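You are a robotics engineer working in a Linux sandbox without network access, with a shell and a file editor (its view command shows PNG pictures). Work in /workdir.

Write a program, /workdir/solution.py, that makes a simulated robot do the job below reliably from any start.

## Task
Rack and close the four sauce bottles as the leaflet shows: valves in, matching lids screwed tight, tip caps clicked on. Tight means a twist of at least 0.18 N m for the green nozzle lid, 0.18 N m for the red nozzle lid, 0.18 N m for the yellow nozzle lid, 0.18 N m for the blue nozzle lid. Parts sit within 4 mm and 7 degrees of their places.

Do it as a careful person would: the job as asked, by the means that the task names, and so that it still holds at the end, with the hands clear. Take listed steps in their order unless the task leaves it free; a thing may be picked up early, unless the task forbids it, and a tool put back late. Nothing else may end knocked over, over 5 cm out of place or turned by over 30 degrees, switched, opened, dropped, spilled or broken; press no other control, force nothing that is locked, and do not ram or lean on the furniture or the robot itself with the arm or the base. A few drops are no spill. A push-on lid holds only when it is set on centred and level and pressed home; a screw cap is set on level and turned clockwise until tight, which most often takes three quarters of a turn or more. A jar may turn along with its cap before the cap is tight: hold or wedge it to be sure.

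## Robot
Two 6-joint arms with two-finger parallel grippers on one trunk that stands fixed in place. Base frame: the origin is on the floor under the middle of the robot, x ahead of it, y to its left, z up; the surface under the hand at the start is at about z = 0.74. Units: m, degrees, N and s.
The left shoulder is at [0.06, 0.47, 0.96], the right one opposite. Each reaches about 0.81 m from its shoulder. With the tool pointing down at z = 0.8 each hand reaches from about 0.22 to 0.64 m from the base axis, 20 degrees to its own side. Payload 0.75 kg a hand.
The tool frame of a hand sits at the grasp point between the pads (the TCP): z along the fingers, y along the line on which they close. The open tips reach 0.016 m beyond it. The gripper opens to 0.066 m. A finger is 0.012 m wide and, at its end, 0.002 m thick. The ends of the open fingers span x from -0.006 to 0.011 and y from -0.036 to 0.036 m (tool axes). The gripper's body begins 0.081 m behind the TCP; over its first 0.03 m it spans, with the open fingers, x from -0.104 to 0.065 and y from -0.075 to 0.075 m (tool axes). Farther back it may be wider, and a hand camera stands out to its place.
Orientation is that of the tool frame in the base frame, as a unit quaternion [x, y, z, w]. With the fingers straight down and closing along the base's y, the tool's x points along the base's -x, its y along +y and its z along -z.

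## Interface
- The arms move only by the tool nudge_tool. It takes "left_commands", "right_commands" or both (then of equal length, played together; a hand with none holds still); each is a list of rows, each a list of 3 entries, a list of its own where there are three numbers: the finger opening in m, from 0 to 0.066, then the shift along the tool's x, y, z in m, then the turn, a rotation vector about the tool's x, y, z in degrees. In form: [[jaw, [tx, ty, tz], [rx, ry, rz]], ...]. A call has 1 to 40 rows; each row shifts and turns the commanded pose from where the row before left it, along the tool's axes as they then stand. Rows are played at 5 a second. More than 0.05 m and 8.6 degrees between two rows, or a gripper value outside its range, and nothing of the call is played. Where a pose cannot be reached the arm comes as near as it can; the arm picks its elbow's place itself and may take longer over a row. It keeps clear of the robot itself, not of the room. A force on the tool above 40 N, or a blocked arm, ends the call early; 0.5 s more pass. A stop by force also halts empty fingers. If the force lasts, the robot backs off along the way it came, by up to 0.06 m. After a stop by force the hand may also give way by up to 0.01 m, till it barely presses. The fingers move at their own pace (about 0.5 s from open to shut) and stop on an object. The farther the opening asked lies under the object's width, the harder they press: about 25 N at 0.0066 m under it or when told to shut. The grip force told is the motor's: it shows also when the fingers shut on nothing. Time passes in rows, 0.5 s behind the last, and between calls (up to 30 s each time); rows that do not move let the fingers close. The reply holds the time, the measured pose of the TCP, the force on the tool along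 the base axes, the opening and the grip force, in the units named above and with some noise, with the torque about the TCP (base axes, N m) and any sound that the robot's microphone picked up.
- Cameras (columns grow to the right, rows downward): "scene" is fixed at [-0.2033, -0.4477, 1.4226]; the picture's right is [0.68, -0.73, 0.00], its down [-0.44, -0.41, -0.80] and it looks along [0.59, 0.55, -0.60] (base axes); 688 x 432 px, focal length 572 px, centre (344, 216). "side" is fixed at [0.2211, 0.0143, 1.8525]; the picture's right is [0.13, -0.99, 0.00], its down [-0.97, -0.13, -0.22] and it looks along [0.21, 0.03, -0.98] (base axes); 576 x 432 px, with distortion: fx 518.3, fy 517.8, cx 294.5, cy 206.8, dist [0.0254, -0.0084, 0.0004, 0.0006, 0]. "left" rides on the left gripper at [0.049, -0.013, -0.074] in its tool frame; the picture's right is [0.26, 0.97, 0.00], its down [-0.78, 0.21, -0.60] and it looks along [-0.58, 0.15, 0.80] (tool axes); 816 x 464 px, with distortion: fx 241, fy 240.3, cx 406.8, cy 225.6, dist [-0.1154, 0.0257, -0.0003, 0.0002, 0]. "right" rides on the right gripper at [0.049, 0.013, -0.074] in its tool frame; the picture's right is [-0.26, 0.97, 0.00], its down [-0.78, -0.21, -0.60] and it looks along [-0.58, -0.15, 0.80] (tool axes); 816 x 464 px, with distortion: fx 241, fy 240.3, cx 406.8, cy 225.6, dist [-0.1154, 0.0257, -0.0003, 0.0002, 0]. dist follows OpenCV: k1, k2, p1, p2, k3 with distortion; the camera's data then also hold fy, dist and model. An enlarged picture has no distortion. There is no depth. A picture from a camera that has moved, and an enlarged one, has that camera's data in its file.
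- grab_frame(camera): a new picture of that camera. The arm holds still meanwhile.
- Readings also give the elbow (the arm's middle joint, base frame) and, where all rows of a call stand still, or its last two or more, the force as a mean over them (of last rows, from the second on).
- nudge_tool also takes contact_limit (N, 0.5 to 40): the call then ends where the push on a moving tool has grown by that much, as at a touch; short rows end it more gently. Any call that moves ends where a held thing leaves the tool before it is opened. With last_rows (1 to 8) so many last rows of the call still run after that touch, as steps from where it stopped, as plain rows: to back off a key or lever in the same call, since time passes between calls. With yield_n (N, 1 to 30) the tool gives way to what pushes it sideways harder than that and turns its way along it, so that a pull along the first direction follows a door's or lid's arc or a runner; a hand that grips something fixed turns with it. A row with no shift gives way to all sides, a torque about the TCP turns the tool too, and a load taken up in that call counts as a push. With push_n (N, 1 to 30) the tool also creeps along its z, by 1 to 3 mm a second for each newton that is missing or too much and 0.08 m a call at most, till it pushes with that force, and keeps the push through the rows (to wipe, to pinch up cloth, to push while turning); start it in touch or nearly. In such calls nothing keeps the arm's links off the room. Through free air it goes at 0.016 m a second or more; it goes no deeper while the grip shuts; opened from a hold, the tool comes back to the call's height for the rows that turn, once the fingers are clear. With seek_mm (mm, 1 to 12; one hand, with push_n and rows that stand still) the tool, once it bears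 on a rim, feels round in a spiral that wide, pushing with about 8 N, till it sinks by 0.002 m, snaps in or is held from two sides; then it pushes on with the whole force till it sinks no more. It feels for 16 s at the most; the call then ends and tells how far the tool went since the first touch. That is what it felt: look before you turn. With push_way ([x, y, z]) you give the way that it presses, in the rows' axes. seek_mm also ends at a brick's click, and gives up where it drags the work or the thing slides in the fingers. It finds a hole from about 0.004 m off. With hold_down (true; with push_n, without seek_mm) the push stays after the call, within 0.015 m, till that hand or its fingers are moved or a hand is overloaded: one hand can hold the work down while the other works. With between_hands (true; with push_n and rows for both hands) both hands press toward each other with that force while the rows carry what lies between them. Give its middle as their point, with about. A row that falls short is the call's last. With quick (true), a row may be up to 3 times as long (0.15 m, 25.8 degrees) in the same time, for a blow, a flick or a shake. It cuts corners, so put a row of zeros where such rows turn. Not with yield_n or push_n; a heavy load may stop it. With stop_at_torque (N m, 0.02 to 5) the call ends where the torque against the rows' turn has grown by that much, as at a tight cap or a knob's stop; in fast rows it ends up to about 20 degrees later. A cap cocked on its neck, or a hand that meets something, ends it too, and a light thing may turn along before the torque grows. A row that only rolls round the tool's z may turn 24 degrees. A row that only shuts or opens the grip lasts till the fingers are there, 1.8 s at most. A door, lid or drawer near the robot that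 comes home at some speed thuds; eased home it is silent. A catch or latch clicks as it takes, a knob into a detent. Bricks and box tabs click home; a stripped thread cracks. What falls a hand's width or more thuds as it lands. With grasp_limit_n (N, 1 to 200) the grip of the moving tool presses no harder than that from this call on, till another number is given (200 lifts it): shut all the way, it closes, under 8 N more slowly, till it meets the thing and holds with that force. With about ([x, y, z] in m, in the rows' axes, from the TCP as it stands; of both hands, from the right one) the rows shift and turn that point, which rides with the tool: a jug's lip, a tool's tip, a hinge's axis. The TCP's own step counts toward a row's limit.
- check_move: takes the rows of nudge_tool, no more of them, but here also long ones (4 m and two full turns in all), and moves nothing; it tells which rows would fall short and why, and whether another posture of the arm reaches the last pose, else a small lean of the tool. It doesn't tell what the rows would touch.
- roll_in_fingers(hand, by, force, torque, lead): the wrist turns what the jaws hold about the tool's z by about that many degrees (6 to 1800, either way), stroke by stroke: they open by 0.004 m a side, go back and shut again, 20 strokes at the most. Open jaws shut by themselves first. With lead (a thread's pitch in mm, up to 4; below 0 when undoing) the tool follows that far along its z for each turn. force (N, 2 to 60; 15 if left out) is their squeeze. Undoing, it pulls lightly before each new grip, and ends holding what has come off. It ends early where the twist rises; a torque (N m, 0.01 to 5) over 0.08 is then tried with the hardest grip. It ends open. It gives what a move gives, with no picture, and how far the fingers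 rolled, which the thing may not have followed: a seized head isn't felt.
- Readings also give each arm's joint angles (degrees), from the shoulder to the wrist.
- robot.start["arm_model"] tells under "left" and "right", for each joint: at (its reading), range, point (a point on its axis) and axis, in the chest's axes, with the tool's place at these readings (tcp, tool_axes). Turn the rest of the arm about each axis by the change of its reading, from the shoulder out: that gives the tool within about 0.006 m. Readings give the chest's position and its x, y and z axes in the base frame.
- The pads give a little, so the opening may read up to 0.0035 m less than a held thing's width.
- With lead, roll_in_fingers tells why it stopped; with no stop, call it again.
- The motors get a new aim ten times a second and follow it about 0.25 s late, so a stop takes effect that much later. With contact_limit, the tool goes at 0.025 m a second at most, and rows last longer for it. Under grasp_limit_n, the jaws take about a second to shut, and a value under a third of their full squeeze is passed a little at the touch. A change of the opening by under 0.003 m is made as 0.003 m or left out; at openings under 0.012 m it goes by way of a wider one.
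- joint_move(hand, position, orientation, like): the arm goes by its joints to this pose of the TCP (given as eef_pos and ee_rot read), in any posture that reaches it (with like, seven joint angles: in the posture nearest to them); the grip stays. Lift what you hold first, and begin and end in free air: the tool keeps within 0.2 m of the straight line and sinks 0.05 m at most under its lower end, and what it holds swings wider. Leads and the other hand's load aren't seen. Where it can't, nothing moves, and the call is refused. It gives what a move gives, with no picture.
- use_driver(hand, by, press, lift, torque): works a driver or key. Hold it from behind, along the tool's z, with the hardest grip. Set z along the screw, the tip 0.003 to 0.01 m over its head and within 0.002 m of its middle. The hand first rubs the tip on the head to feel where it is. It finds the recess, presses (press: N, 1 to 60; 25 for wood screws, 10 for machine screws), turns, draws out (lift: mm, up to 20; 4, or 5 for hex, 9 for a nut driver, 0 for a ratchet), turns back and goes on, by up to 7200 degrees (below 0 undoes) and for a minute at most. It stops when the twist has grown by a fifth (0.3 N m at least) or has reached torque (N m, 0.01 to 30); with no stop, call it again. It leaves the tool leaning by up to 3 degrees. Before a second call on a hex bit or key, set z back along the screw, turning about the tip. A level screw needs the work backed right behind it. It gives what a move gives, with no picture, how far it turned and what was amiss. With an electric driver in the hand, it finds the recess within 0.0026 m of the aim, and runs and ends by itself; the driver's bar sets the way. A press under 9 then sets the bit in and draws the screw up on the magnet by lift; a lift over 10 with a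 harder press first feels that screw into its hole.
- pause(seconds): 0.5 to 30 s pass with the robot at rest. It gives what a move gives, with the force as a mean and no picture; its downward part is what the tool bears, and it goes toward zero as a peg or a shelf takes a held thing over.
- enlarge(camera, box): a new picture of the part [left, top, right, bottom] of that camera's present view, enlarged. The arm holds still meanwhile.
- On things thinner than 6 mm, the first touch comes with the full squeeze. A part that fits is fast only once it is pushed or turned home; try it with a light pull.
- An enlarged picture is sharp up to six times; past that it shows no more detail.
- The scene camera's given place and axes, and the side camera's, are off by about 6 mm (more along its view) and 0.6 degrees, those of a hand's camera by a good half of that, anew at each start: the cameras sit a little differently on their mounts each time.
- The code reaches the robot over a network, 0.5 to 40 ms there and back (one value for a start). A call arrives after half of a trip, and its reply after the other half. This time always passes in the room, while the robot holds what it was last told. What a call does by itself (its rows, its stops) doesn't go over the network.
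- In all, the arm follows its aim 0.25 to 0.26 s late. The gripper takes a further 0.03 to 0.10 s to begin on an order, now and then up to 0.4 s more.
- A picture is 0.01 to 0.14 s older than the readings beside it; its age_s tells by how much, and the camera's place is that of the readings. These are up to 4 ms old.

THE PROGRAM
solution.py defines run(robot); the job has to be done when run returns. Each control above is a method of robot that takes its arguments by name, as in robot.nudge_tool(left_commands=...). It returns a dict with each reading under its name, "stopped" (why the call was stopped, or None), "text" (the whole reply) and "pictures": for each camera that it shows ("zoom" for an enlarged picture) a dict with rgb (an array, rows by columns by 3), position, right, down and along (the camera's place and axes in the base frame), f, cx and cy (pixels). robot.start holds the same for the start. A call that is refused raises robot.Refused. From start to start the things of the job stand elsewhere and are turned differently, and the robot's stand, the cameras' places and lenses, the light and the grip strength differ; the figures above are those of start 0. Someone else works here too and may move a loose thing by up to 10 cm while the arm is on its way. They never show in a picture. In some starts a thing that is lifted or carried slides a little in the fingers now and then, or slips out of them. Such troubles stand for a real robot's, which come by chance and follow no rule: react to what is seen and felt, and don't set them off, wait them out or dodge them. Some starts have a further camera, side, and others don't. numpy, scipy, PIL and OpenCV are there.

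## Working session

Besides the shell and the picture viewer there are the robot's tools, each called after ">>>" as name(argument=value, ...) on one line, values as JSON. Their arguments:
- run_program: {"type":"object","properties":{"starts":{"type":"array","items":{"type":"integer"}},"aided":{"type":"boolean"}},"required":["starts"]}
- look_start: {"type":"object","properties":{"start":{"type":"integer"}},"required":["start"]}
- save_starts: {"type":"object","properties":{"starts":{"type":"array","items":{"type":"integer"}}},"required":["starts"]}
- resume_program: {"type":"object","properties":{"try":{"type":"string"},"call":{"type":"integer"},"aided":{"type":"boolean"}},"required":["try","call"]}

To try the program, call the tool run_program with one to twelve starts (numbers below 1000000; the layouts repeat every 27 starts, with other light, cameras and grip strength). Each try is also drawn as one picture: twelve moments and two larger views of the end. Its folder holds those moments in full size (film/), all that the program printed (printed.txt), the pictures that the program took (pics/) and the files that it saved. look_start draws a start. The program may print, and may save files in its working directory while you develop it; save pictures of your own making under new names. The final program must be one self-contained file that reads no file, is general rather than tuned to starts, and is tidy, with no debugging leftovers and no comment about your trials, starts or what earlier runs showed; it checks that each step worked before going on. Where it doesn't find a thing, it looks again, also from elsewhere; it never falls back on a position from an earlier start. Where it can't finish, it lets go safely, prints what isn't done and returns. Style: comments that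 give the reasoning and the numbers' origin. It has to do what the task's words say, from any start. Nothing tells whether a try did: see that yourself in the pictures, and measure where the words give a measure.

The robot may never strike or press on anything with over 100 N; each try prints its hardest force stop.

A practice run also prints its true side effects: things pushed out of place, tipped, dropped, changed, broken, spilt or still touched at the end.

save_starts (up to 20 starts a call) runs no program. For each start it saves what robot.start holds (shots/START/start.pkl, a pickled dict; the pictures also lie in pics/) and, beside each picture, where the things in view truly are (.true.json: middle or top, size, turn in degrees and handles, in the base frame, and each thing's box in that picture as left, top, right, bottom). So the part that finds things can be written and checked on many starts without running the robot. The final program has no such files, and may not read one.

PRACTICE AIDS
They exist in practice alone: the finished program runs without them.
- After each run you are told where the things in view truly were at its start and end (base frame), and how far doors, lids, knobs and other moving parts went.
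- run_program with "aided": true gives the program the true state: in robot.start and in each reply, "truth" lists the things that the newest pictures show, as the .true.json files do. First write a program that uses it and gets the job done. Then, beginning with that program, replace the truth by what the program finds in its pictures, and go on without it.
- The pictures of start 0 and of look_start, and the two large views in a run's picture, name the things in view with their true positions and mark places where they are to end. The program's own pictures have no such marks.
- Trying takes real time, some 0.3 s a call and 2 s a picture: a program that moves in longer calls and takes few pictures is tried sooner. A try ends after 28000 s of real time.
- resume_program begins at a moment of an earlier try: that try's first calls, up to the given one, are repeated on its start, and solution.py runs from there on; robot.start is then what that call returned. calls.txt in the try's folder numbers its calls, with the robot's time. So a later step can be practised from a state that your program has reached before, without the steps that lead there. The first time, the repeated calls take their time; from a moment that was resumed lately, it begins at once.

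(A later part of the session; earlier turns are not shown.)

```bash
cd /workdir && cat src/e_plan.py src/f_scene.py
```

```text
# ------------------------------------------------------------------- planning

# The room that the arms keep on their ways where they can: calibration leaves about 2 mm, and
# the soft joints stray by up to 10 mm in a fast move.
MARGIN = 0.016
# Upper arm, forearm, and wrist to TCP, from the arm's model.
UPPER_ARM, FOREARM, HAND = 0.3059, 0.3, 0.1997
# Balls (x, y, z, radius in mm, tool axes) that cover a shut finger and the gripper's body,
# after pictures of one hand taken from the side.
FINGER_BALLS = np.array([(1.5, 1.3, 14, 2.3), (6.5, 1.3, 14, 2.3), (-1, 3.5, 7, 3.5), (8, 3.5, 7, 3.5),
                         (-3, 6, -2, 5), (8, 6, -2, 5), (-6, 9, -13, 7), (9, 9, -13, 7),
                         (-10, 12, -27, 10), (9, 12, -27, 10), (-16, 17, -45, 14), (13, 17, -45, 14),
                         (-16, 18, -65, 15), (13, 18, -65, 15)]) * MM
BODY_BALLS = np.array([(x, y, -95, 17) for x in (-30, 14) for y in (-62, -31, 0, 31, 62)]
                      + [(54, 14, -91, 18), (54, -14, -91, 18), (-62, 0, -122, 30), (-95, 0, -125, 34),
                         (-116, 0, -125, 30), (0, 0, -135, 42), (0, 0, -185, 42)]) * MM


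def box(x0, x1, y0, y1, top):
    return Block([(x / MM, y / MM, z / MM) for x in (x0, x1) for y in (y0, y1) for z in (0.3, top)]), pose()


# The table, and the plank that carries the arms, as the fixed cameras show them.
FURNITURE = [box(-1, 2, -2, 2, TABLE), box(-1, 0.17, -2, 2, 0.835)]
# The other kit on the table, from the rack's middle: its low parts, its tall ones, its leaflet.
NEIGHBOURS = [box(-0.28, 0.4, 0.43, 1.2, 0.79), box(-0.28, 0.4, 0.52, 1.2, 0.88), box(0.11, 0.4, 0.485, 1.2, 1.0)]
# The table's front and right edges from the rack's middle.
EDGES = np.array([-0.28, -0.385])


def posture(arm, tools):
    """For many tool poses: elbow, wrist, and the metres to spare before the arm no longer takes
    them with ease. The wrist stays bent, since near straight its two rolls would have to spin."""
    shoulder, z = arm.chain.shoulder, tools[:, :3, 2]
    wrist = tools[:, :3, 3] - HAND * z
    span = wrist - shoulder
    length = np.linalg.norm(span, axis=1)
    outward = unit(span * [1, 1, 0])
    rise = np.arcsin(span[:, 2] / length) + np.arccos(np.clip(
        (UPPER_ARM ** 2 + length ** 2 - FOREARM ** 2) / (2 * UPPER_ARM * length), -1, 1))
    elbow = shoulder + UPPER_ARM * (np.cos(rise)[:, None] * outward + np.sin(rise)[:, None] * UP)
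    forearm = unit(wrist - elbow)
    hinge = unit(np.cross(forearm, z))
    cosines = [(forearm * z).sum(1), (hinge * np.cross(UP, outward)).sum(1), (hinge * tools[:, :3, 1]).sum(1)]
    bend, arm_roll, hand_roll = np.degrees(np.arccos(np.clip(cosines, -1, 1)))
    # The arm is straight at 0.606 m, and its shoulder ends 9 degrees over level. A degree of the
    # shoulder's counts as 3 mm, one of the wrist's as about 1 mm.
    spare = [0.602 - length, length - 0.24, np.hypot(span[:, 0], span[:, 1]) - 0.11, (np.degrees(rise) - 10) * 3 * MM,
             (bend - 10) * 0.6 * MM, (122 - bend) * MM, (105 - arm_roll) * MM, (165 - hand_roll) * MM]
    return elbow, wrist, np.min(spare, axis=0)


def finger_balls(jaw):
    return np.vstack([(FINGER_BALLS + [0, jaw / 2, 0, 0]) * [1, side, 1, 1] for side in (1, -1)])


def arm_balls(arm, tools, jaw, held=None):
    """Middles (pose, ball, axis) and radii of the balls that cover an arm and what it holds."""
    own = [finger_balls(jaw), BODY_BALLS]
    if held is not None:
        thing, in_hand = held
        own.append(np.c_[carry(in_hand, thing.shape.skin), np.full(len(thing.shape.skin), 1 * MM)])
    own = np.vstack(own)
    middles = own[:, :3] @ tools[:, :3, :3].transpose(0, 2, 1) + tools[:, None, :3, 3]
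    elbow, wrist, _ = posture(arm, tools)
    shares = np.linspace(0, 1, 6)[:, None]
    forearm = wrist[:, None] + shares * (elbow - wrist)[:, None]
    return np.concatenate([middles, forearm], axis=1), np.r_[own[:, 3], np.full(len(shares), 0.04)]


def clearance(arm, tools, jaw, obstacles, held=None, other=None):
    """For each tool pose, the least gap (up to 0.04 m) between the arm with what it holds and
    the obstacles, the other arm or the end of its reach; -1 beyond that end."""
    tools = np.reshape(tools, (-1, 4, 4))
    spare = posture(arm, inv(arm.foot(arm.error)) @ tools)[2]
    easy = spare > 0
    gaps = np.full(len(tools), -1.0)
    if not easy.any():
        return gaps
    middles, radii = arm_balls(arm, tools[easy], jaw, held)
    points, radii = middles.reshape(-1, 3), np.tile(radii, len(middles))
    least = np.full(len(points), 0.04)
    for shape, at in obstacles:
        corners = carry(at, shape.corners)
        near = np.flatnonzero(points[:, 2] - radii < corners[:, 2].max() + 0.04)
        near = near[np.maximum(corners.min(0) - points[near], points[near] - corners.max(0)).max(1) < radii[near] + 0.04]
        if len(near):
            least[near] = np.minimum(least[near], shape.distance(carry(inv(at), points[near])) - radii[near])
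    if other is not None:
        theirs, sizes = arm_balls(other, other.tool[None], other.jaw)
        near = np.flatnonzero((np.abs(points - theirs[0].mean(0)) < np.ptp(theirs[0], axis=0) + 0.15).all(1))
        if len(near):
            # The robot keeps some room between its arms by itself, so leave it 0.02 m more.
            least[near] = np.minimum(least[near], (cdist(points[near], theirs[0]) - sizes).min(1) - radii[near] - 0.02)
    gaps[easy] = np.minimum(least.reshape(len(middles), -1).min(1), 4 * MM + 2 * spare[easy])
    return gaps


def blend(a, b, shares, long_way=False):
    """The poses at these shares of the straight leg from a to b, turning the short or the long way round."""
    vector = turn_vector(b[:3, :3] @ a[:3, :3].T)
    poses = np.tile(np.eye(4), (len(shares), 1, 1))
    poses[:, :3, 3] = a[:3, 3] + np.outer(shares, b[:3, 3] - a[:3, 3])
    poses[:, :3, :3] = Rotation.from_rotvec(np.outer(shares, vector - 2 * np.pi * long_way * unit(vector))).as_matrix() @ a[:3, :3]
    return poses


def along(a, b):
    """Poses about 0.01 m apart on the leg from a to b; the hand's body is 0.15 m from its TCP."""
    length, angle = apart(a, b)
    return blend(a, b, np.linspace(0, 1, int((length + 0.15 * np.radians(angle)) / 0.01) + 2))


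def route(start, goal, gaps, edges=None, long_way=False):
    """Corners of a short path with room to spare by gaps(poses), or None. Given the table's
    edges it keeps low and within them, so that a thing which slips does not fall far."""
    ends, low = np.array([start, goal]), edges is not None
    end_gaps = gaps(ends)
    if end_gaps[1] < 0:
        return None

    def leg_gap(a, b):
        # An arm may leave from wherever it stands.
        return gaps(along(a, b)[int(np.array_equal(a, start)):]).min()

    if leg_gap(start, goal) > min(MARGIN, np.abs(end_gaps).min() - 2 * MM) and (not low or apart(start, goal)[0] < 0.12):
        return [goal]
    # A lattice through the goal, and a column over the start; the tool turns as it gets on.
    cell = np.array([0.025, 0.025, 0.02])
    first = np.floor((ends[:, :3, 3].min(0) - (0.13, 0.1, 0) - goal[:3, 3]) / cell)
    last = np.ceil((ends[:, :3, 3].max(0) + (0.1, 0.1, 0.15) - goal[:3, 3]) / cell)
    steps = np.array([s for s in itertools.product(*map(np.arange, first, last + 1)) if any(s)])
    places = np.vstack([ends[:, :3, 3], start[:3, 3] + np.outer(np.arange(1, 8) * cell[2], UP), goal[:3, 3] + steps * cell])
    from_ends = cdist(places * [1, 1, 0.3], ends[:, :3, 3] * [1, 1, 0.3]) + 1e-9
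    nodes = blend(start, goal, from_ends[:, 0] / from_ends.sum(1), long_way)
    nodes[:, :3, 3] = places
    nodes[:2] = ends
    room = np.r_[np.abs(end_gaps).clip(3 * MM, 0.04), gaps(nodes[2:])]
    nodes, room = nodes[room >= 3 * MM], room[room >= 3 * MM]
    places = nodes[:, :3, 3]
    toll = 1 + (np.maximum(MARGIN + 4 * MM - room, 0) / 0.005) ** 2
    if low:
        toll += 25 * (places[:, 2] - places[:, 2].min()) + 40 * np.maximum(edges + 0.07 - places[:, :2], 0).max(1)
    pairs = KDTree(places).query_pairs(0.043, output_type="ndarray")
    costs = np.linalg.norm(places[pairs[:, 0]] - places[pairs[:, 1]], axis=1) * toll[pairs].sum(1)
    for _ in range(12):
        graph = csr_matrix((costs, pairs.T), shape=(len(nodes),) * 2)
        before = dijkstra(graph, directed=False, indices=1, return_predecessors=True)[1]
        if before[0] < 0:
            break
        path = [0]
        while path[-1] != 1:
            path.append(before[path[-1]])
        # Straighten it: from each corner go to the farthest node that loses no room and no lowness.
        corners = [0]
        while corners[-1] < len(path) - 1:
            i = corners[-1]
            for j in range(len(path) - 1, i, -1):
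                part = path[i:j + 1]
                rise = np.linspace(*places[[path[i], path[j]], 2], len(part)) - places[part, 2]
                needed = max(min(MARGIN, room[part].min() - 2 * MM), 1 * MM) if j > i + 1 else 1 * MM
                if (not low or rise.max() < 0.015) and leg_gap(nodes[path[i]], nodes[path[j]]) >= needed:
                    corners.append(j)
                    break
            else:
                costs[(pairs == sorted(path[i:i + 2])).all(1)] = np.inf
                break
        else:
            return [nodes[path[k]] for k in corners[1:]]
    # The short way round may lead through the end of the wrist's range.
    return None if long_way or apart(start, goal)[1] < 90 else route(start, goal, gaps, edges, True)


# ------------------------------------------------------ finding and calibrating

# How far an arm's errors may go: joint offsets, sag per N m, shift and turn of its foot.
ARM_SPREAD = np.r_[np.radians([1, 1.5, 1.5, 3, 3, 3, 0.01, 0.2, 0.3, 0.7, 1, 0.01]), [6 * MM] * 3, np.radians([0.5] * 3)]
# What that error model leaves unexplained of a camera's place and aim.
EYE_SPREAD = np.r_[[0.5 * MM] * 3, np.radians([0.1] * 3)]
# Hue and saturation of the sauces through the bottles' walls: mint, red wine jus, mustard, aioli.
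SAUCES = np.array([(92, 0.44), (2, 0.42), (40, 0.72), (40, 0.18)])
# Points of the table that are mostly bare, for the grey balance.
BARE = np.array([(x, y, TABLE) for x in np.arange(0.25, 0.65, 0.015) for y in np.arange(-0.3, 0.4, 0.015)])


def lever(point, pivot):
    """How a shift and turn of the pivot shifts and turns the point."""
    out = np.eye(6)
    out[:3, 3:] = np.cross(np.eye(3), point - pivot).T
    return out


def spread_of(thing, across, upward, degrees):
    """How far a thing may be off along and about its own axes. A round one shows
    no yaw on its end, and may have rolled round by 10 degrees on its side."""
    yaw = degrees if not thing.round else 10 if thing.angle % 180 else 0.005
    return np.r_[across, across, upward, np.radians([degrees, degrees, yaw])]


def racks_by_labels(view):
    """Poses of the rack at which at least three of its four labels are seen in their row."""
    spots = [blobs(view, colour, 12) for colour in COLOURS]
    spots = [view.at_height(s[:, :2], TABLE + BASE.height) if len(s) else np.full((1, 3), 9.0) for s in spots]
    found = []
    for i, j in itertools.combinations(range(4), 2):
        for a, b in itertools.product(spots[i], spots[j]):
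            way = (a - b) / (SLOTS[i] - SLOTS[j])
            scale = np.linalg.norm(way)
            if 0.75 < scale < 1.35 and way[1] > 0.9 * scale:
                row = a + np.outer(SLOTS - SLOTS[i], way)
                misses = np.array([np.linalg.norm(s - p, axis=1).min() for s, p in zip(spots, row)])
                if (misses < 0.012).sum() >= 3:
                    # A row that seems too long is nearer to the camera than the table was thought to be.
                    middle = view.eye[:3, 3] + (row.mean(0) - view.eye[:3, 3]) / scale
                    frame = level(*middle, np.arctan2(-way[0], way[1])) @ pose((-BASE.prints[0, :2].mean(), 0, -BASE.height))
                    found.append((np.minimum(misses, 0.012).sum(), frame))
    return [frame for _, frame in sorted(found, key=lambda entry: entry[0])]


def fit_thing(view, thing, blockers, reach, spread, frame=None):
    """Search for a thing within reach of its believed pose, then fit it to the edges."""
    frame = thing.frame if frame is None else frame
    colour = None if thing.kind == "bottle" else thing.colour
    found = search(view, frame, thing.bodies, blockers, reach, reach, colour) if reach else frame
    fit = refine(view, found, thing.bodies, spread, blockers, reach=8, prior=frame)
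    return refine(view, fit.frame, thing.bodies, spread, blockers, reach=3, prior=frame)


def match(view, guess, blockers, reach, height, slack):
    """Fit a guess at how a part rests at that height, which may be off by reach along the table; gives how well it does."""
    guess.frame = search(view, guess.frame, guess.bodies, blockers, reach, 0, None if guess.kind == "bottle" else guess.colour)
    fit = fit_thing(view, guess, blockers, 0, spread_of(guess, 5 * MM, 1.5 * MM, 0.5))
    fit.bear(height, slack)
    guess.frame = levelled(fit.frame)
    return fit.share


def evidence(views, thing, blockers):
    """The share of a thing's edges that the three views which see it best do show."""
    counts = [len(visible_edges(view, thing.frame, thing.bodies, blockers, 3)[0]) for view in views]
    fits = [fit_thing(views[k], thing, blockers, 3 * MM, spread_of(thing, 2 * MM, 2 * MM, 0.5)) for k in np.argsort(counts)[-3:]]
    return float(np.mean([fit.share for fit in fits if fit.count] or [0]))


def fit_mount(arm, views):
    """Where the camera sits on the hand, from the open fingers' outline. In the mean of
    several pictures the fingers stay sharp and all behind them is blurred."""
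    view = copy.copy(views[0])
    view.smooth = np.mean([v.smooth for v in views], axis=0)
    view.eye, view.blockers = arm.told_mounts[0], []
    bodies, spread = BODIES["fingers"], [4 * MM] * 3 + [0.003] * 3
    found = search(view, pose(), bodies, (), 0.008, 0.014)
    fit = refine(view, refine(view, found, bodies, spread).frame, bodies, spread, reach=3, prior=found)
    if fit.share < 0.6:
        raise Trouble(f"the {arm.hand} camera does not show its fingers plainly")
    arm.mount = inv(fit.frame) @ view.eye


def adjust(arms, sightings):
    """Fit the arms' errors and the upright things' places and yaws to all sightings,
    each a view, a thing, and its fit in that camera's frame."""
    things = list(dict.fromkeys(sighting[1] for sighting in sightings))
    views = list(dict.fromkeys(sighting[0] for sighting in sightings))
    first = 18 * len(arms)
    stiffness = np.r_[np.tile(ARM_SPREAD ** -2.0, len(arms)), np.full(3 * len(things), 1.0)]
    for doubt in (1e4, 100, 20, 12, 12):
        normal = np.diag(stiffness)
        force = -stiffness * np.r_[np.ravel([arm.error for arm in arms]), np.zeros(3 * len(things))]
        by_view = {}
        for view in views:
            arm = view.arm
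            arm.place_view(view)
            _, points, hinges = arm.chain.links(view.joints + arm.error[:6])
            joints = np.hstack([np.cross(hinges, view.eye[:3, 3] - points), hinges]).T
            by_view[view] = np.hstack(
                [joints, joints * arm.chain.weight(view.joints), lever(view.eye[:3, 3], arm.chain.shoulder)])
        for view, thing, fit in sightings:
            at = view.eye @ fit.frame
            axes, eye = np.kron(np.eye(2), at[:3, :3]), lever(at[:3, 3], view.eye[:3, 3])
            information = axes @ fit.information @ axes.T
            soften = np.linalg.inv(np.eye(6) + information @ (eye * EYE_SPREAD ** 2) @ eye.T)
            step = np.r_[thing.place - at[:3, 3], turn_vector(thing.frame[:3, :3] @ at[:3, :3].T)]
            step[5] *= not thing.round
            information, pull = soften @ information, soften @ (axes @ fit.pull - information @ step)
            # A sighting that disagrees with the rest counts for less.
            trust = 1 / (1 + pull @ np.linalg.solve(information + np.diag(np.repeat([1e4, 100], 3)), pull) / doubt)
            slopes = np.zeros((6, len(force)))
            own, its = 18 * arms.index(view.arm), first + 3 * things.index(thing)
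            slopes[:, own:own + 18] = -eye @ by_view[view]
            slopes[[0, 1, 5], [its, its + 1, its + 2]] = 1, 1, not thing.round
            normal += trust * slopes.T @ information @ slopes
            force += trust * slopes.T @ pull
        step = np.linalg.solve(normal, force)
        for arm, change in zip(arms, step[:first].reshape(-1, 18)):
            arm.error = arm.error + change
        for thing, (x, y, yaw) in zip(things, step[first:].reshape(-1, 3)):
            thing.frame = pose(thing.place + (x, y, 0), turn(UP * yaw) @ thing.frame[:3, :3])
    for view in views:
        view.arm.place_view(view)


class Chart:
    """A grid over the table on which several views vote for where a thing stands."""

    def __init__(self, views, middle, half, cell=2.5 * MM):
        self.views, self.cell = views, cell
        self.xs, self.ys = (np.arange(m - h, m + h, cell) for m, h in zip(middle, half))

    def layer(self, view, height, blockers, floor=0.0):
        """The grid's pixels at that height over the table, and a weight for each: none where the line
        of sight meets a blocker above the floor, most where it is seen from near and from above."""
        points = np.stack(np.meshgrid(self.xs, self.ys, [TABLE + height], indexing="ij"), -1).reshape(-1, 3)
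        uv = view.project(points)
        coarse = np.stack(np.meshgrid(*(np.arange(2.5, n, 6) for n in view.size)), -1)
        free = in_sight(view, view.at_height(coarse, TABLE + floor), view.blockers + blockers, 2 * MM)
        free = view.sample(free.reshape(coarse.shape[:2]).astype(np.float32), (uv.reshape(len(self.xs), -1, 2) - 2.5) / 6)
        weight = (view.eye[2, 3] - TABLE - height) ** 2 / ((points - view.eye[:3, 3]) ** 2).sum(1) ** 2 * view.inside(uv)
        return uv.reshape(len(self.xs), -1, 2), (weight.reshape(free.shape) * (free > 0.9)).astype(np.float32)

    def band(self, inner, outer):
        """A kernel over the ring between two radii, and each of its cells' offsets."""
        offsets = np.mgrid[[slice(-int(outer / self.cell) - 1, int(outer / self.cell) + 2)] * 2] * self.cell
        radius = np.hypot(*offsets)
        kernel = np.clip(np.minimum(radius - inner, outer - radius) / self.cell + 0.5, 0, 1)
        return (kernel / kernel.sum()).astype(np.float32), offsets / (radius + 1e-9)

    def rings(self, height, radius, blockers):
        """How plainly a level circle at that height shows around each cell."""
        kernel, (u, v) = self.band(radius - 2.5 * MM, radius + 2.5 * MM)
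        votes = weights = 0
        for view in self.views:
            uv, weight = self.layer(view, height, blockers, max(height - 0.01, 0))
            yy, xy, xx = edge_tensor(view.sample(view.smooth, uv))
            # An edge counts by the cosine of twice its angle with the circle, so clutter cancels.
            scale = weight / (xx + yy + 0.5)
            votes += (cv2.filter2D((xx - yy) * scale, -1, kernel * (u * u - v * v))
                      + cv2.filter2D(2 * xy * scale, -1, kernel * 2 * u * v))
            weights += cv2.filter2D(weight, -1, kernel)
        return votes / (weights + 3)

    def discs(self, colours, radius, blockers, height=9 * MM, penalty=1.5):
        """For each colour, its share of a disc of that radius about each cell, less a penalty for its share around it."""
        layers = [(view, *self.layer(view, height, blockers)) for view in self.views]
        inside, around = self.band(-1, 0.75 * radius)[0], self.band(radius + 6 * MM, radius + 13 * MM)[0]
        weights = sum(weight for _, _, weight in layers)
        scores = {}
        for colour in colours:
            votes = sum(view.sample(view.mask(colour), uv) * weight for view, uv, weight in layers)
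            share = [cv2.filter2D(votes, -1, k) / (cv2.filter2D(weights, -1, k) + 1.5) for k in (inside, around)]
            scores[colour] = share[0] - penalty * share[1]
        return scores

    def peaks(self, score, count, apart_by):
        """The highest peaks: score and place."""
        score, found = score.copy(), []
        for _ in range(count):
            i, j = np.unravel_index(score.argmax(), score.shape)
            found.append((float(score[i, j]), np.array([self.xs[i], self.ys[j], TABLE])))
            score[np.hypot(self.xs[:, None] - self.xs[i], self.ys - self.ys[j]) < apart_by] = -1
        return found


def find_plate(chart, blockers):
    """Score and pose of the best row of four rings the size of the plate's holes."""
    rings = chart.rings(PLATE.height, PLATE.holes[0, 2], blockers)
    best = []
    for yaw in np.radians(np.arange(-30, 31, 1.5)):
        shifts = np.outer(SLOTS / chart.cell, [np.cos(yaw), -np.sin(yaw)])
        row = np.mean([cv2.warpAffine(rings, np.c_[np.eye(2), shift], rings.shape[::-1]) for shift in shifts], axis=0)
        score, place = chart.peaks(row, 1, 0)[0]
        best.append((score, level(*place, yaw)))
    return max(best, key=lambda entry: entry[0])


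def find_leaflet(views, rack):
    """The pose behind the rack at which the card's outline is brighter inside than outside."""
    outline = join([line_edges(a, b, 0.04) for a, b in LEAFLET.lines])[0]
    middle = np.mean(CARD, axis=0) * MM
    best = np.array([0.15, 0, 0])
    for steps, count, band in (((0.011, 0.013, 0.04), 9, 0.07), ((0.003, 0.003, 0.012), 5, 0.025)):
        grid = best + np.array(list(itertools.product(range(-count, count + 1), repeat=3))) * steps
        points = np.vstack([middle + (outline - middle) * scale for scale in (1 - band, 1 + band)])
        turns = Rotation.from_rotvec(grid[:, 2:] * UP).as_matrix()
        points = carry(rack.frame, (points @ turns.transpose(0, 2, 1) + (grid * [1, 1, 0])[:, None]).reshape(-1, 3))
        total = 0
        for view in views:
            uv = view.project(points)
            # The dilation wipes out the print; the black fingers and all else that is dark tell nothing.
            bright = np.log(cv2.dilate(view.smooth.min(2), np.ones((3, 3))) + 10)
            seen = view.sample(bright, uv.reshape(len(grid), -1, 2))
            valid = view.inside(uv).reshape(seen.shape) & (seen > np.percentile(bright, 98) - 1.1)
            inner, outer = np.split(seen, 2, axis=1)
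            total += (np.clip(inner - outer, -0.2, 0.2) * np.logical_and(*np.split(valid, 2, axis=1))).sum(1)
        best = grid[total.argmax()]
    return rack.frame @ level(best[0], best[1], 0, best[2])


def sauce_misses(views, bottle, blockers):
    """How far the tint of a bottle's body is from that of each sauce."""
    seen = [np.zeros((1, 3))]
    for view in views:
        toward = np.arctan2(*(view.eye[:3, 3] - bottle.place)[1::-1])
        points = np.array([(0.028 * np.cos(toward + a), 0.028 * np.sin(toward + a), z)
                           for a in np.linspace(-0.9, 0.9, 7) for z in np.arange(0.015, 0.085, 0.01)]) + bottle.place
        uv = view.project(points)[in_sight(view, points, view.blockers + blockers, 2 * MM)]
        if len(uv):
            seen.append(view.sample(view.hsv, uv)[:, 0])
    hue, saturation, _ = np.vstack(seen).T
    tint = saturation * np.exp(1j * np.radians(hue))
    return np.abs(np.median(tint.real) + 1j * np.median(tint.imag) - SAUCES[:, 1] * np.exp(1j * np.radians(SAUCES[:, 0])))
```

```bash
cd /workdir && cat src/g_bench.py; sed -n 300,308p src/i_job.py
```

```text
# ------------------------------------------------------------------ the bench

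KINDS = ("plate", "bottle", "valve", "lid", "cap")
# Where each arm looks from: x and y from the rack's middle (y toward its own side), height,
# heading (toward its own side) and tilt. The poses differ in every joint, so that the
# pictures tell the joints' errors apart, and together they cover that half of the table.
LOOKOUTS = [(-0.13, 0.10, 0.99, -20, 12), (-0.17, 0.02, 0.96, -15, 35), (-0.16, 0.15, 0.95, -50, 45),
            (-0.06, 0.18, 0.97, -65, 22), (-0.10, 0.03, 0.96, 15, 20), (-0.24, 0.05, 1.02, -25, 0),
            (-0.22, 0.30, 1.04, 0, 10), (0.0, 0.27, 1.04, -5, 18), (-0.03, 0.40, 1.06, -75, 15)]
# More of them, steeply from above, for a part that the others do not show.
OVERHEADS = [(x, y, 1.0, heading, 10) for x, y, heading in (
    (-0.2, 0.0, -60), (-0.2, 0.15, 0), (-0.2, 0.33, -90), (-0.08, 0.3, 40), (0.05, 0.25, -20),
    (0.14, 0.33, -60), (-0.02, 0.12, -40), (-0.12, 0.2, -110))]
# The least share of its edges that far views must show of a part; a cap is only a few pixels wide.
PLAIN = {"bottle": 0.4, "valve": 0.35, "lid": 0.45, "cap": 0.2}
# A near picture shows about half of the edges of a part that is there, under a third of one that is not.
SEEN = 0.38
# The best of many guesses at how a part lies meets more edges by chance: up to 0.4 of them.
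MATCH = 0.45
# After the calibration an arm still sees the table up to this much too high or too low.
LEEWAY = 4 * MM


class Bench:
    """The arms, what is known of the things on the table, and the looking that it comes from."""

    def __init__(self, robot):
        self.arms = [Arm(robot, hand) for hand in HANDS]
        self.plate = Thing("plate", pose())
        self.parts = [self.plate] + [Thing(kind, pose(), "orange" if kind == "valve" else colour)
                                     for kind in KINDS[1:] for colour in COLOURS]
        # The things whose places are known; the places of those that a glance
        # has wrongly taken for gone; and how often each lost one has been sought.
        self.things, self.trusted, self.sought = [], {}, collections.Counter()
        self.furniture = FURNITURE
        self.sightings = []
        self.rack = self.leaflet = None

    def lost(self):
        return [part for part in self.parts if part not in self.things]

    def loose(self):
        held = [arm.held for arm in self.arms]
        return [part for part in self.parts if part in self.things and part.on is None and part not in held]

    def lose(self, *parts):
        self.things = [thing for thing in self.things if thing not in parts]
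        for part in parts:
            part.on = None
            part.lay(part.frame)

    def bodies(self, but=()):
        for arm in self.arms:
            if arm.held:
                arm.held.frame = arm.tool @ arm.in_hand
        return bodies_of(self.things, but)

    # Getting about.

    def other(self, arm):
        return self.arms[1 - self.arms.index(arm)]

    def in_reach(self, arm, goal):
        """The goal, drawn toward the shoulder as far as is needed."""
        inward = unit((arm.chain.shoulder - goal[:3, 3]) * [1, 1, 0])
        poses = np.array([pose(inward * pull) @ goal for pull in np.arange(0, 0.25, 0.01)])
        return poses[(posture(arm, poses)[2] > 0.015).argmax()]

    def home(self, arm):
        """High on the arm's own side, out of the other's way."""
        return pose((0.36, 0.42 * arm.side, 1.09), tool_axes(-10 * arm.side, 10))

    def gaps(self, arm):
        """A function that tells the arm's clearance at poses."""
        obstacles = self.bodies([arm.held]) + self.furniture
        held = (arm.held, arm.in_hand) if arm.held else None
        return lambda poses: clearance(arm, poses, arm.jaw or arm.width, obstacles, held, self.other(arm))

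    def travel(self, arm, goal):
        corners = route(arm.tool, goal, self.gaps(arm), self.rack.place[:2] + EDGES if arm.held else None)
        if corners is None:
            raise NoWay(f"the {arm.hand} arm finds no free way to {goal[:3, 3].round(3)}")
        arm.move(*corners, step=0.025 if arm.held else 0.04)
        if apart(arm.tool, goal)[0] > 0.015:
            raise Trouble(f"the {arm.hand} arm did not get to {goal[:3, 3].round(3)}")

    def rise(self, arm, least=0.0):
        """Go straight up, by at least so much, until the hand is clear of all things."""
        poses = np.array([raised(arm.tool, lift) for lift in np.arange(least, least + 0.09, 0.005)])
        best = np.minimum(self.gaps(arm)(poses), 0.01).argmax()
        if best or least:
            arm.move(self.in_reach(arm, poses[best]) if posture(arm, poses)[2][best] < 0 else poses[best], step=0.02)

    def park(self, arm):
        if apart(arm.tool, self.home(arm))[0] > 0.03:
            self.travel(arm, self.home(arm))

    # Looking from afar.

    def sight(self, view, thing, reach, frame=None):
        """Note where a view shows a thing that may be off by reach; tells whether it does."""
        self.sightings = [s for s in self.sightings if s[:2] != (view, thing)]
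        spread = spread_of(thing, max(reach, 3 * MM), max(reach, 3 * MM), max(reach / 0.003, 1))
        fit = fit_thing(view, thing, self.bodies([thing]), reach, spread, frame)
        if fit.share > 0.5 and fit.count > 15:
            fit.frame = inv(view.eye) @ fit.frame
            self.sightings.append((view, thing, fit))
            return True
        return False

    def sight_rack(self, view):
        return any(self.sight(view, self.rack, 0.012, frame) for frame in racks_by_labels(view)[:1])

    def sight_all(self, views, things, reach):
        """Sight the things in the views that are near enough to them, and fit everything anew."""
        for thing, view in itertools.product(things, views):
            if np.linalg.norm(thing.place - view.eye[:3, 3]) < 0.55:
                self.sight(view, thing, reach)
        adjust(self.arms, self.sightings)
        for view in views:
            view.arm.place_view(view)

    def find_rack(self):
        for arm, x, y in itertools.product(self.arms, (0.34, 0.27, 0.41), (0.12, 0.2)):
            arm.move(self.in_reach(arm, pose((x, y * arm.side, 1.05), tool_axes(-15 * arm.side, 15))))
            view = arm.view()
            view.balance(BARE)
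            for frame in racks_by_labels(view)[:1]:
                self.rack = Thing("rack", level(*frame[:2, 3]))
                if self.sight_rack(view):
                    self.things.append(self.rack)
                    return
            arm.move(self.home(arm))
        raise Trouble("the rack's base is not to be seen")

    def look_around(self, arm, lookouts):
        """Yield the arm's views from those lookouts that it can get to."""
        self.park(self.other(arm))
        arm.jaw = OPEN
        for x, y, z, heading, tilt in lookouts:
            place = (max(self.rack.place[0] + x, 0.27), self.rack.place[1] + y * arm.side, z)
            goals = np.array([self.in_reach(arm, pose(place + UP * lift, tool_axes(heading * arm.side, tilt)))
                              for lift in (0, 0.03, 0.06)])
            free = self.gaps(arm)(goals) > 0.03
            if free.any():
                with contextlib.suppress(NoWay):
                    # Before the leaflet is found, the straight legs between the lookouts are the safe ones.
                    self.travel(arm, goals[free.argmax()]) if self.leaflet else arm.move(goals[free.argmax()])
                    yield arm.view()

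    def chart(self, views):
        return Chart(views, self.rack.place[:2] + (0.01, 0.03), (0.31, 0.45))

    def detect(self, chart, kind):
        """Place the lost parts of a kind where the chart's views show them; gives those found."""
        wanted = [part for part in self.lost() if part.kind == kind]
        if not wanted:
            return []
        if kind == "plate":
            score, self.plate.frame = find_plate(chart, self.bodies())
            # The row of holes scores about 0.65.
            self.things += wanted * (score > 0.4)
        elif kind == "bottle":
            rims = chart.rings(BOTTLE.height, 19.5 * MM, self.leaflet.placed())
            # Rim and outline together score over 1.1 for a bottle and under 0.9 for anything else.
            found = [part for vote, share, part in self.candidates(chart, rims, wanted[0], 8) if vote + share > 0.98]
            found = found[:len(wanted)]
            misses = [sauce_misses(chart.views, bottle, self.bodies() + bodies_of(found, [bottle])) for bottle in found]
            for part, bottle in zip(min(itertools.permutations(wanted, len(found)), key=lambda order: sum(
                    miss[COLOURS.index(part.colour)] for miss, part in zip(misses, order))), found):
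                part.frame = bottle.frame
                self.things.append(part)
        else:
            for colour, votes in chart.discs({part.colour for part in wanted}, wanted[0].shape.radius, self.bodies()).items():
                own = [part for part in wanted if part.colour == colour]
                found = [part for vote, _, part in self.candidates(chart, votes, own[0], len(own) + 4) if vote > 0.35]
                for part, seen in zip(own, found):
                    part.frame = seen.frame
                    self.things.append(part)
        return [part for part in wanted if part in self.things]

    def candidates(self, chart, votes, like, count):
        """Vote, share of edges seen, and a stand-in, for the peaks where such a part may stand; best first."""
        found = []
        for vote, place in chart.peaks(votes, count, like.shape.radius + 0.02):
            part = like.at(level(*place))
            taken = [np.linalg.norm((thing.place - place)[:2]) < thing.shape.radius for thing in self.things if thing.round]
            if vote > 0.2 and not any(taken):
                found.append((vote, evidence(chart.views, part, self.bodies()), part))
        return sorted((entry for entry in found if entry[1] > PLAIN[like.kind]), key=lambda entry: -entry[0] * (entry[1] + 0.2))

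    def survey(self):
        """Find the rack, calibrate the arms on it, and then on each further thing that is found."""
        for arm in self.arms:
            arm.anchor()
        play({arm: arm.aims(spaced([arm.tool, self.in_reach(arm, raised(arm.tool, max(0, 1.05 - arm.tool[2, 3]))),
                                    self.home(arm)])) for arm in self.arms})
        self.find_rack()
        views = []
        for arm in self.arms:
            own = []
            for view in self.look_around(arm, LOOKOUTS):
                own.append(view)
                view.balance(BARE)
                if self.sight_rack(view):
                    adjust(self.arms, self.sightings)
            arm.move(self.home(arm))
            arm.picture.gains = np.median([view.gains for view in own], axis=0)
            fit_mount(arm, own)
            adjust(self.arms, self.sightings)
            views += own
        self.take_stock(views)

    def take_stock(self, views):
        """Find all things in the views, the large ones first, since they hide the small ones."""
        self.sight_all(views, [self.rack], 0.008)
        chart = self.chart(views)
        self.sight_all(views, [self.rack] + self.detect(chart, "plate"), 0.005)
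        self.leaflet = Thing("leaflet", find_leaflet(views, self.rack))
        self.things.append(self.leaflet)
        self.sight_all(views, self.detect(chart, "bottle"), 0.004)
        for kind in ("lid", "valve", "cap"):
            self.sight_all(views, self.detect(chart, kind), 0)
        self.furniture = FURNITURE + [(block, pose(self.rack.place * [1, 1, 0])) for block, _ in NEIGHBOURS]

    # Looking from near by.

    def look(self, arm, thing, reach, spread, points=None, view=None, frame=None):
        """Fit a thing as this arm sees it now, in an enlarged picture of it or of some points of it."""
        self.bodies()
        view = view or arm.zoom(around(thing.corners() if points is None else points, reach))
        return fit_thing(view, thing, self.bodies([thing]), reach, spread, frame)

    def locate(self, arm, part, reach, view=None):
        """Correct the place of a part that rests on something; one that is not seen there is lost."""
        hidden = True
        # From right above, only the top of a cap has sharp edges.
        for reach, view, seen in ((reach, view, SEEN), (0.012, None, 0.3 if part.kind == "cap" else SEEN)):
            fit = self.look(arm, part, reach, spread_of(part, reach, 3 * MM, 1 if part.on else 0.4), view=view)
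            hidden &= fit.hidden
            if part.place[2] < TABLE + 1.5 * LEEWAY and not part.on:
                fit.bear(TABLE, LEEWAY)
            if fit.share > seen:
                part.frame = levelled(fit.frame)
                return
        # Where something stands before the camera, the picture tells nothing either way.
        if not hidden:
            self.lose(part)
            raise Trouble(f"the {part.name} is not seen where it was")

    def gone(self, view, part):
        """Whether a view that has a clear sight of a loose part's place shows it empty."""
        shape, blockers = part.shape, self.bodies([part])
        points = carry(part.frame, shape.skin * [0.4, 0.4, 0.6] if part.round else shape.skin)
        clear = in_sight(view, points, view.blockers + blockers, 4 * MM) & view.inside(view.project(points), 20)
        other, sight = self.other(view.arm), part.place - view.eye[:3, 3]
        middles, radii = arm_balls(other, other.tool[None], other.jaw)
        if part.angle or clear.mean() < 0.7 or np.linalg.norm(sight) > 0.36 or any(
                np.linalg.norm(np.cross(middles[0] - view.eye[:3, 3], unit(sight)), axis=1) < radii + 0.03):
            return False
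        if part.kind in ("bottle", "plate"):
            return fit_thing(view, part, blockers, 5 * MM, spread_of(part, 5 * MM, 3 * MM, 1)).share < 0.3
        return view.sample(view.mask(part.colour), view.project(points[clear])).mean() < 0.2

    def glance(self, arm):
        """A wide picture, in which the loose parts nearby must still be where they were."""
        view = arm.view()
        gone = [part for part in self.loose()
                if np.linalg.norm(part.place - self.trusted.get(part, 0)) > 0.01 and self.gone(view, part)]
        if gone:
            self.lose(*gone)
            raise Trouble("no longer where it was: " + ", ".join(part.name for part in gone))
        return view
        return fit.frame

    def release_plate(self):
        for arm in self.arms:
            arm.held, arm.load, arm.jaw = None, 0.0, jaw_for(TAB)
        play({arm: arm.aims([arm.tool]) for arm in self.arms}, still=2)
        play({arm: arm.aims(spaced([arm.tool, raised(arm.tool, 0.03)], 0.02)) for arm in self.arms})

    def take_plate(self):
```

```bash
cd /workdir && cat src/h_work.py
```

```text
# ------------------------------------------------------------- choosing grips

# The point of the pads that holds things, in the tool's frame.
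PAD = np.array([4.5, 0, 11]) * MM
HEADINGS = np.arange(-180, 180, 10)
# Room around the hand: the least that will do, enough to look no further, and all that is of use.
LEAST, ENOUGH, AMPLE = 2.5 * MM, 7 * MM, 15 * MM
# The width of the plate's tabs, a tight lid's foot on its bottle, and the pitch of their thread.
TAB, TIGHT_AT, PITCH = 29.8 * MM, 120.5 * MM, 4 * MM


class Handling:
    """How a kind of part is handled. In mm: how high on it the pads take it when it stands, and when
    it has toppled (waist); the height of its seat on the thing below, how far above that it begins to
    enter, and how far above it is clear of that thing. In degrees from upright, after its outline: how
    else it can come to rest, and from how far it safely drops back onto its foot. Its weight in N."""

    def __init__(self, height, waist, seat, entry, clear, rests, rights, weight=0.0):
        self.height, self.waist, self.seat, self.entry, self.clear = np.array([height, waist, seat, entry, clear]) * MM
        self.rests, self.rights, self.weight = rests, rights, weight


# A bottle is taken by its neck, a valve by its stem, a lid by its nozzle's cone. A bottle's seat is
# the base, under the plate; a lid's is where it rests on the thread before it is turned.
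HANDLING = {"bottle": Handling(126, 55, -42.5, 52.5, 66, [90], 8, weight=2.0),
            "valve": Handling(19, 9.9, 125.3, 8.7, 21, [144, 180], 48),
            "lid": Handling(26, 9, 127, 9.2, 31, [90, 122], 36),
            "cap": Handling(12, 10, 43.5, 9.4, 21, [90, 180], 16)}

# An arm, its tool's poses where it takes a part and where it puts it, the width held, and the least room.
Move = collections.namedtuple("Move", "arm take put width room")


def grip_pose(place, heading, tilt):
    axes = tool_axes(heading, tilt)
    return pose(place - axes @ PAD, axes)


GRIPS = np.array([grip_pose(np.zeros(3), heading, tilt) for tilt in TILTS for heading in HEADINGS])
# Grips across a part's axis from all the way round, with either side of the hand up.
GRIPS_ACROSS = np.array([grip_pose(np.zeros(3), heading, tilt) for heading in (0, 180) for tilt in range(-180, 180, 5)])
# A cap is as long as it is wide, so it can also be taken by its ends, as when it has rolled against the rack.
CAP_GRIPS = np.r_[GRIPS_ACROSS, twist([0, 0, 0, np.pi / 2, 0, 0]) @ GRIPS_ACROSS]


def jaw_for(width):
    """An opening that leaves 9 mm on either side."""
    return min(width + 0.018, OPEN)


def width_of(part):
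    return part.shape.width(HANDLING[part.kind].height)


def headroom(part, pad):
    """How far above that height the pads wait: over the part, and over a lid that may stand beside it."""
    return max(part.corners()[:, 2].max() + 0.014, TABLE + LID.height + 0.012) - pad


def cone_grip(lid, heading, tilt, lift=0.0):
    """The grip on a lid's cone at which the fingertips' lower corners all but rest on its top (17.8 mm)."""
    height = (17.8 + 5 * np.cos(np.radians(tilt)) + 4.15 * np.sin(np.radians(abs(tilt))) + 1.5) * MM
    return grip_pose(lid.place + UP * (height + lift), heading, tilt)


class Grips:
    """Of poses for every tilt and heading, the one for each tilt that suits an arm best."""

    def __init__(self, arm, poses, room, width):
        outward = unit((poses[:, :3, 3] - arm.chain.shoulder) * [1, 1, 0])
        off = np.degrees(np.arccos((np.cross(poses[:, :3, 1], UP) * outward).sum(1).clip(-1, 1)))
        # Where there is room anyway, a well bent arm whose hand points away from the shoulder is the steadiest.
        liking = np.where(off < 95, room + 0.03 * posture(arm, poses)[2].clip(0, 0.06) - 3e-5 * off, -2)
        best = np.arange(len(TILTS)) * len(HEADINGS) + liking.reshape(len(TILTS), -1).argmax(1)
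        self.arm, self.width, self.poses, self.room, self.liking = arm, width, poses[best], room[best], liking[best]


def best_move(takes, puts):
    """The best way for one arm to take a part at one place and set it at another. The part stays
    upright, so the tilt is the same at both; near 20 degrees the camera sees the work best."""
    liking = np.array([np.minimum(take.liking, put.liking) + 0.2 * np.maximum(take.liking, put.liking) - take.arm.dislike
                       for take, put in zip(takes, puts)]) - 5e-5 * np.abs(TILTS - 20)
    hand, k = np.unravel_index(liking.argmax(), liking.shape)
    take, put = takes[hand], puts[hand]
    return Move(take.arm, take.poses[k], put.poses[k], take.width, min(take.room[k], put.room[k]))


class Planner(Bench):
    """Chooses arms, grips and places."""

    def stack(self, place):
        return [thing for thing in self.things if thing.round and np.linalg.norm((thing.place - place)[:2]) < 0.015]

    def distances(self, points, but):
        """How far each point is from all things but these."""
        return np.min([shape.distance(carry(inv(at), points.reshape(-1, 3)))
                       for shape, at in self.bodies(but) + self.furniture[1:]], axis=0).reshape(points.shape[:-1])

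    def room(self, arm, poses, width, rise, but):
        """The room at each pose and up to rise above it. The fingertips have to come near the table, so that
        only counts for the hand's body; a nearly straight arm is unsteady, so its reach to spare counts too."""
        body = (poses[:, 2, :3] @ BODY_BALLS[:, :3].T - BODY_BALLS[:, 3]).min(1) + poses[:, 2, 3] - TABLE
        spare = np.minimum(*(posture(arm, inv(arm.foot(arm.error)) @ raised(poses, lift))[2] for lift in (0, rise)))
        room = np.minimum(body, 0.6 * spare).clip(max=AMPLE)
        obstacles = self.bodies(but) + self.furniture[1:]
        for lift in np.linspace(0, rise, 3):
            open_yet = room > -0.01
            room[open_yet] = np.minimum(room[open_yet], clearance(arm, raised(poses[open_yet], lift), jaw_for(width), obstacles))
        return room

    def choices(self, poses, width, rise, but, most=AMPLE):
        """Each arm's grips among the poses. Of a pose's room, what is more than most counts only a tenth."""
        rooms = [self.room(arm, poses, width, rise, but) for arm in self.arms]
        return [Grips(arm, poses, np.minimum(room, 0.9 * most + 0.1 * room), width) for arm, room in zip(self.arms, rooms)]

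    def grips(self, part, place, rise, but=(), most=AMPLE):
        """Each arm's grips on the part, were it to stand at that place."""
        poses = pose(place + UP * HANDLING[part.kind].height) @ GRIPS
        return self.choices(poses, width_of(part), rise, [part, *but, *self.stack(place)], most)

    def takes(self, part, place=None, but=()):
        place = part.place if place is None else place
        return self.grips(part, place, headroom(part.at(pose(place)), place[2] + HANDLING[part.kind].height), but)

    def access(self, part, but=()):
        """The room that the best grip on a part has."""
        return max(grips.room.max() for grips in self.takes(part, but=but))

    def access_later(self, part):
        """The same when its turn has come: with a full rack, and with the other loose parts gone."""
        seat, now = self.plate_seat(), self.things
        stacks = [("bottle", 0), ("lid", TIGHT_AT)][:1 + (part.kind in ("lid", "cap"))]
        self.things = [self.rack, self.leaflet, self.plate.at(seat)] + [
            Thing(kind, self.rack.frame @ pose((0, y, BASE.height + z))) for kind, z in stacks for y in SLOTS]
        room, self.things = self.access(part), now
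        return room

    def viewpoints(self, part, place):
        """Yield moves to where a hand's camera has a part of that size at that place in full view, just short
        of the fingertips: 18 degrees off the tool's z. Their lines of sight are 25 degrees apart, and if
        they can, as far from the vertical, from where a part's walls show only as a blur."""
        sight = np.array([-0.31, 0, 0.95])
        target = (0.049, 0, -0.074) + (0.14 + part.shape.height) * sight
        poses = pose(place + UP * part.shape.height / 2) @ GRIPS @ pose(PAD - target)
        sights, alike = poses[:, :3, :3] @ sight, np.cos(np.radians(25))
        most = np.where(-sights[:, 2] > alike, 1 * MM, AMPLE)
        while (move := best_move(*[self.choices(poses, OPEN, 0, [part], most)] * 2)).room > 0:
            yield move
            most[sights @ (move.take[:3, :3] @ sight) > alike] = -1

    def spots(self, part, near):
        """Free places for a part, well within the table's edges and 0.035 m apart, the nearest first. Those close
        to other things come later, and last those over 0.63 m from the shoulders, where the arms get straight."""
        grid = np.array(list(itertools.product(np.arange(-0.23, 0.17, 0.01), np.arange(-0.32, 0.38, 0.01), [0])))
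        grid = grid + self.rack.place * [1, 1, 0] + UP * TABLE
        gap = self.distances(grid + UP * 0.005, [part]) - part.shape.radius
        reach = cdist(grid[:, :2], [arm.chain.shoulder[:2] for arm in self.arms]).min(1)
        cost = np.linalg.norm((grid - near)[:, :2], axis=1) + 0.3 * (gap < 0.035) + 0.6 * (reach > 0.63)
        grid = grid[gap > 0.02][cost[gap > 0.02].argsort()]
        while len(grid):
            yield grid[0]
            grid = grid[np.linalg.norm(grid - grid[0], axis=1) > 0.035]

    def common_spots(self, part, count):
        """Spots before the rack, midway between the arms, where both get at a part easily."""
        return itertools.islice(self.spots(part, np.array([max(0.33, self.rack.place[0] - 0.2), 0, TABLE])), count)

    def plan(self, part, seat, but=()):
        """The room on a part's way to its seat, the first move of that way, and whether that goes
        to the seat itself and not to a spot where either arm can take the part anew."""
        # The camera should see the seat. With the hand tilted backward the held part hides it,
        # and past 30 degrees the hole under a bottle gets out of the picture.
        sight = np.interp(TILTS, (-5, 0, 30, 45), (-1, AMPLE, AMPLE, 5 * MM if part.kind == "bottle" else AMPLE))
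        takes = self.takes(part, but=but)
        puts = self.grips(part, seat, HANDLING[part.kind].clear, but, np.repeat(sight, len(HEADINGS)))
        move = best_move(takes, puts)
        best = (move.room, move, True)
        # A second move has its own risk, so it has to give 2 mm more room.
        hope = min(max(grips.room.max() for grips in both) for both in (takes, puts)) - 2 * MM
        for spot in self.common_spots(part, 10):
            if best[0] >= min(ENOUGH, hope):
                break
            there = self.takes(part, spot, but)
            move = best_move(takes, there)
            best = max(best, (min(move.room, best_move(there, puts).room) - 2 * MM, move, False), key=lambda way: way[0])
        return best

    def in_the_way(self, room_without, places):
        """The loose parts near these places that have to go for room_without(parts) to be enough."""
        def distance(part):
            return min(np.linalg.norm((part.place - place)[:2]) for place in places)

        away = sorted((part for part in self.loose() if part.round and not part.angle and 0.01 < distance(part) < 0.25),
                      key=distance)
        best = min(ENOUGH, room_without(away))
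        for part in away[::-1]:
            if best <= 0 or room_without([other for other in away if other is not part]) > max(0, best - 2 * MM):
                away.remove(part)
        return away

    def aside(self, part, room_without, others):
        """A move that takes a part to the nearest spot where it is in nobody's way."""
        takes, frame = self.takes(part), part.frame
        wanted, needed = np.clip([room_without([part] + others), self.access(part)], 2 * MM, ENOUGH) - 2 * MM
        for spot in itertools.islice(self.spots(part, part.place), 70):
            part.frame = level(*spot)
            helps = self.access_later(part) > ENOUGH and room_without(others) >= wanted
            part.frame = frame
            if helps:
                move = best_move(takes, self.takes(part, spot))
                if move.room > needed:
                    return move
        raise NoWay(f"the {part.name} is in the way, and there is no place for it")

    def waist_grips(self, part, bodies, but=()):
        """For each of these poses of a part: the grips on its waist, and each arm's room at them."""
        waist = HANDLING[part.kind].waist
        width = part.shape.width(waist)
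        poses = bodies[:, None] @ pose(UP * waist) @ (CAP_GRIPS if part.kind == "cap" else GRIPS_ACROSS)
        fingers, ground = finger_balls(jaw_for(width)), (bodies[0, 2, :3] @ part.shape.corners.T).min() + bodies[0, 2, 3]
        fit = (poses[..., 2, :3] @ fingers[:, :3].T - fingers[:, 3]).min(2) + poses[..., 2, 3] > ground
        room = np.full((2, *fit.shape), -1.0)
        for own, arm in zip(room, self.arms):
            own[fit] = self.room(arm, poses[fit], width, 0.05, [part, *but])
        return poses, room

    def fallen_grips(self, part, but=()):
        """The same as it lies. On its head it may be taken from any side; on its side, where level jaws
        have no room, with jaws that lean by 20 degrees, which still get past it on their way down."""
        rolls = (0, -20, 20) if part.angle % 180 else HEADINGS[::2]
        poses, room = self.waist_grips(part, np.array([part.placed()[0][1] @ level(0, 0, 0, a) for a in np.radians(rolls)]), but)
        return poses, np.where(np.abs(poses[..., 2, 1]) < 0.1, room, room.clip(max=ENOUGH))

    def rightings(self, part):
        """First moves of ways to stand a toppled part up, the best first. The hand turns it by about 90 degrees
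        at most, and not in every direction, so it may have to be laid down and taken anew on the way."""
        def toll(room):
            # Counted in moves: 5 mm of room are as risky as one more move.
            return np.where(room > 0, ((AMPLE - room) / 0.01) ** 4, np.inf)

        how, found = HANDLING[part.kind], []
        takes, room = self.fallen_grips(part)
        states = np.array(list(itertools.product(np.radians(HEADINGS[::2]), [0, how.rights / 2, how.rights, *how.rests])))
        stands = states[:, 1] <= how.rights
        for spot in itertools.chain(itertools.islice(self.spots(part, part.place), 2), self.common_spots(part, 3)):
            bodies = np.array([level(*spot, yaw) @ part.shape.resting(angle) for yaw, angle in states])
            puts, there = self.waist_grips(part, bodies)
            skins = np.array([carry(body, part.shape.skin) for body in bodies])
            there = np.minimum(there, self.distances(skins, [part]).min(1)[:, None] - 0.01)
            left = np.where(stands, 0.5 * states[:, 1] / how.rights, np.inf)
            for _ in range(2):
                onward = (toll(there) + left[:, None]).min(1, keepdims=True)
                left = np.where(stands, left, 1.5 + (toll(there) + onward).min((0, 2)))
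            total = toll(room.max(1, keepdims=True)) + toll(there) + left[:, None]
            for hand, state in zip(*np.nonzero(np.isfinite(total.min(2)))):
                grip = total[hand, state].argmin()
                take, put = takes[room[hand, :, grip].argmax(), grip], puts[state, grip]
                length, angle = apart(take, put)
                found.append((total[hand, state, grip] + 2 * length + angle / 180, Move(
                    self.arms[hand], take, put, part.shape.width(how.waist), there[hand, state, grip])))
        return [move for _, move in sorted(found, key=lambda entry: entry[0])]

    def righting(self, part):
        """The best of them for which there is a free way from the one pose to the other."""
        for move in self.rightings(part)[:20]:
            held = (part, inv(move.take) @ part.placed()[0][1])
            gaps = functools.partial(clearance, move.arm, jaw=move.width, obstacles=self.bodies([part]) + self.furniture, held=held)
            if route(raised(move.take, 0.04), raised(move.put, 0.04), gaps, self.rack.place[:2] + EDGES):
                return move
        raise NoWay(f"no hand can stand the {part.name} up")

    def plate_seat(self):
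        return self.rack.frame @ pose((0, 0, BASE.height + POST.profile[1, 1]))

    def plate_way(self):
        """The plate's poses: lifted, before the pins, over them (7 mm above their tips), and on the posts."""
        over = raised(self.plate_seat(), 0.026)
        return raised(self.plate.frame, over[2, 3] - self.plate.place[2]), pose((-0.03, 0, 0)) @ over, over, self.plate_seat()

    def plate_grips(self, but=()):
        """The room on the plate's way, and for each arm its grip across the tab at its own end."""
        corners = [self.plate.frame, *self.plate_way()]
        way = np.concatenate([along(a, b) for a, b in zip(corners, corners[1:])])
        but = [self.plate, self.rack, *but]
        rooms, grips = [self.distances(np.array([carry(frame, PLATE.skin) for frame in way]), but).min()], {}
        for arm in self.arms:
            choices = np.array([grip_pose(np.array([0, arm.side * 0.164, 0.008]), -90 * arm.side, tilt) for tilt in TILTS])
            room = self.room(arm, (way[:, None] @ choices).reshape(-1, 4, 4), TAB, 0.03, but).reshape(len(way), -1).min(0)
            # Tilted backward, the hands would meet over the plate.
            best = (room - 5e-5 * np.abs(TILTS - 25) - arm.dislike - (TILTS < 0)).argmax()
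            rooms.append(room[best])
            grips[arm] = choices[best]
        return min(rooms), grips

    def strokes(self, lid):
        """The arm and the tilt that turn a lid best, and the first and last heading of a long and of a short
        clockwise stroke. Over more than 120 degrees the arm's errors would drag the bottle about."""
        headings, found = np.arange(175, -180, -5), []
        for arm, (k, tilt) in itertools.product(self.arms, enumerate(TILTS)):
            poses = np.array([cone_grip(lid, heading, tilt, -6 * MM) for heading in headings])
            free = self.room(arm, poses, width_of(lid), 0.012, self.stack(lid.place)) > 5 * MM
            stretch = np.linalg.norm(posture(arm, poses)[1] - arm.chain.shoulder, axis=1)
            for first, end in np.flatnonzero(np.diff(np.r_[False, free, False])).reshape(-1, 2):
                best, spans = first + stretch[first:end].argmin(), []
                for steps in np.minimum((24, 8), end - 1 - first):
                    spans.append(np.clip(best - steps // 2, first, end - 1 - steps) + np.array([0, steps]))
                # An upright hand presses with less strain on its wrist; past 0.55 m the
                # arm is so straight that its friction drowns the twist that it feels.
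                worth = (2.5 * np.ptp(spans[0]) - 0.25 * abs(tilt - 5) - 500 * max(stretch[spans[1]].max() - 0.55, 0)
                         - 3000 * arm.dislike[k])
                if end - first > 4:
                    found.append((worth, arm, tilt, *headings[np.array(spans)]))
        if not found:
            raise Trouble(f"no arm has room to turn the {lid.name}")
        return max(found, key=lambda entry: entry[0])[1:]
```

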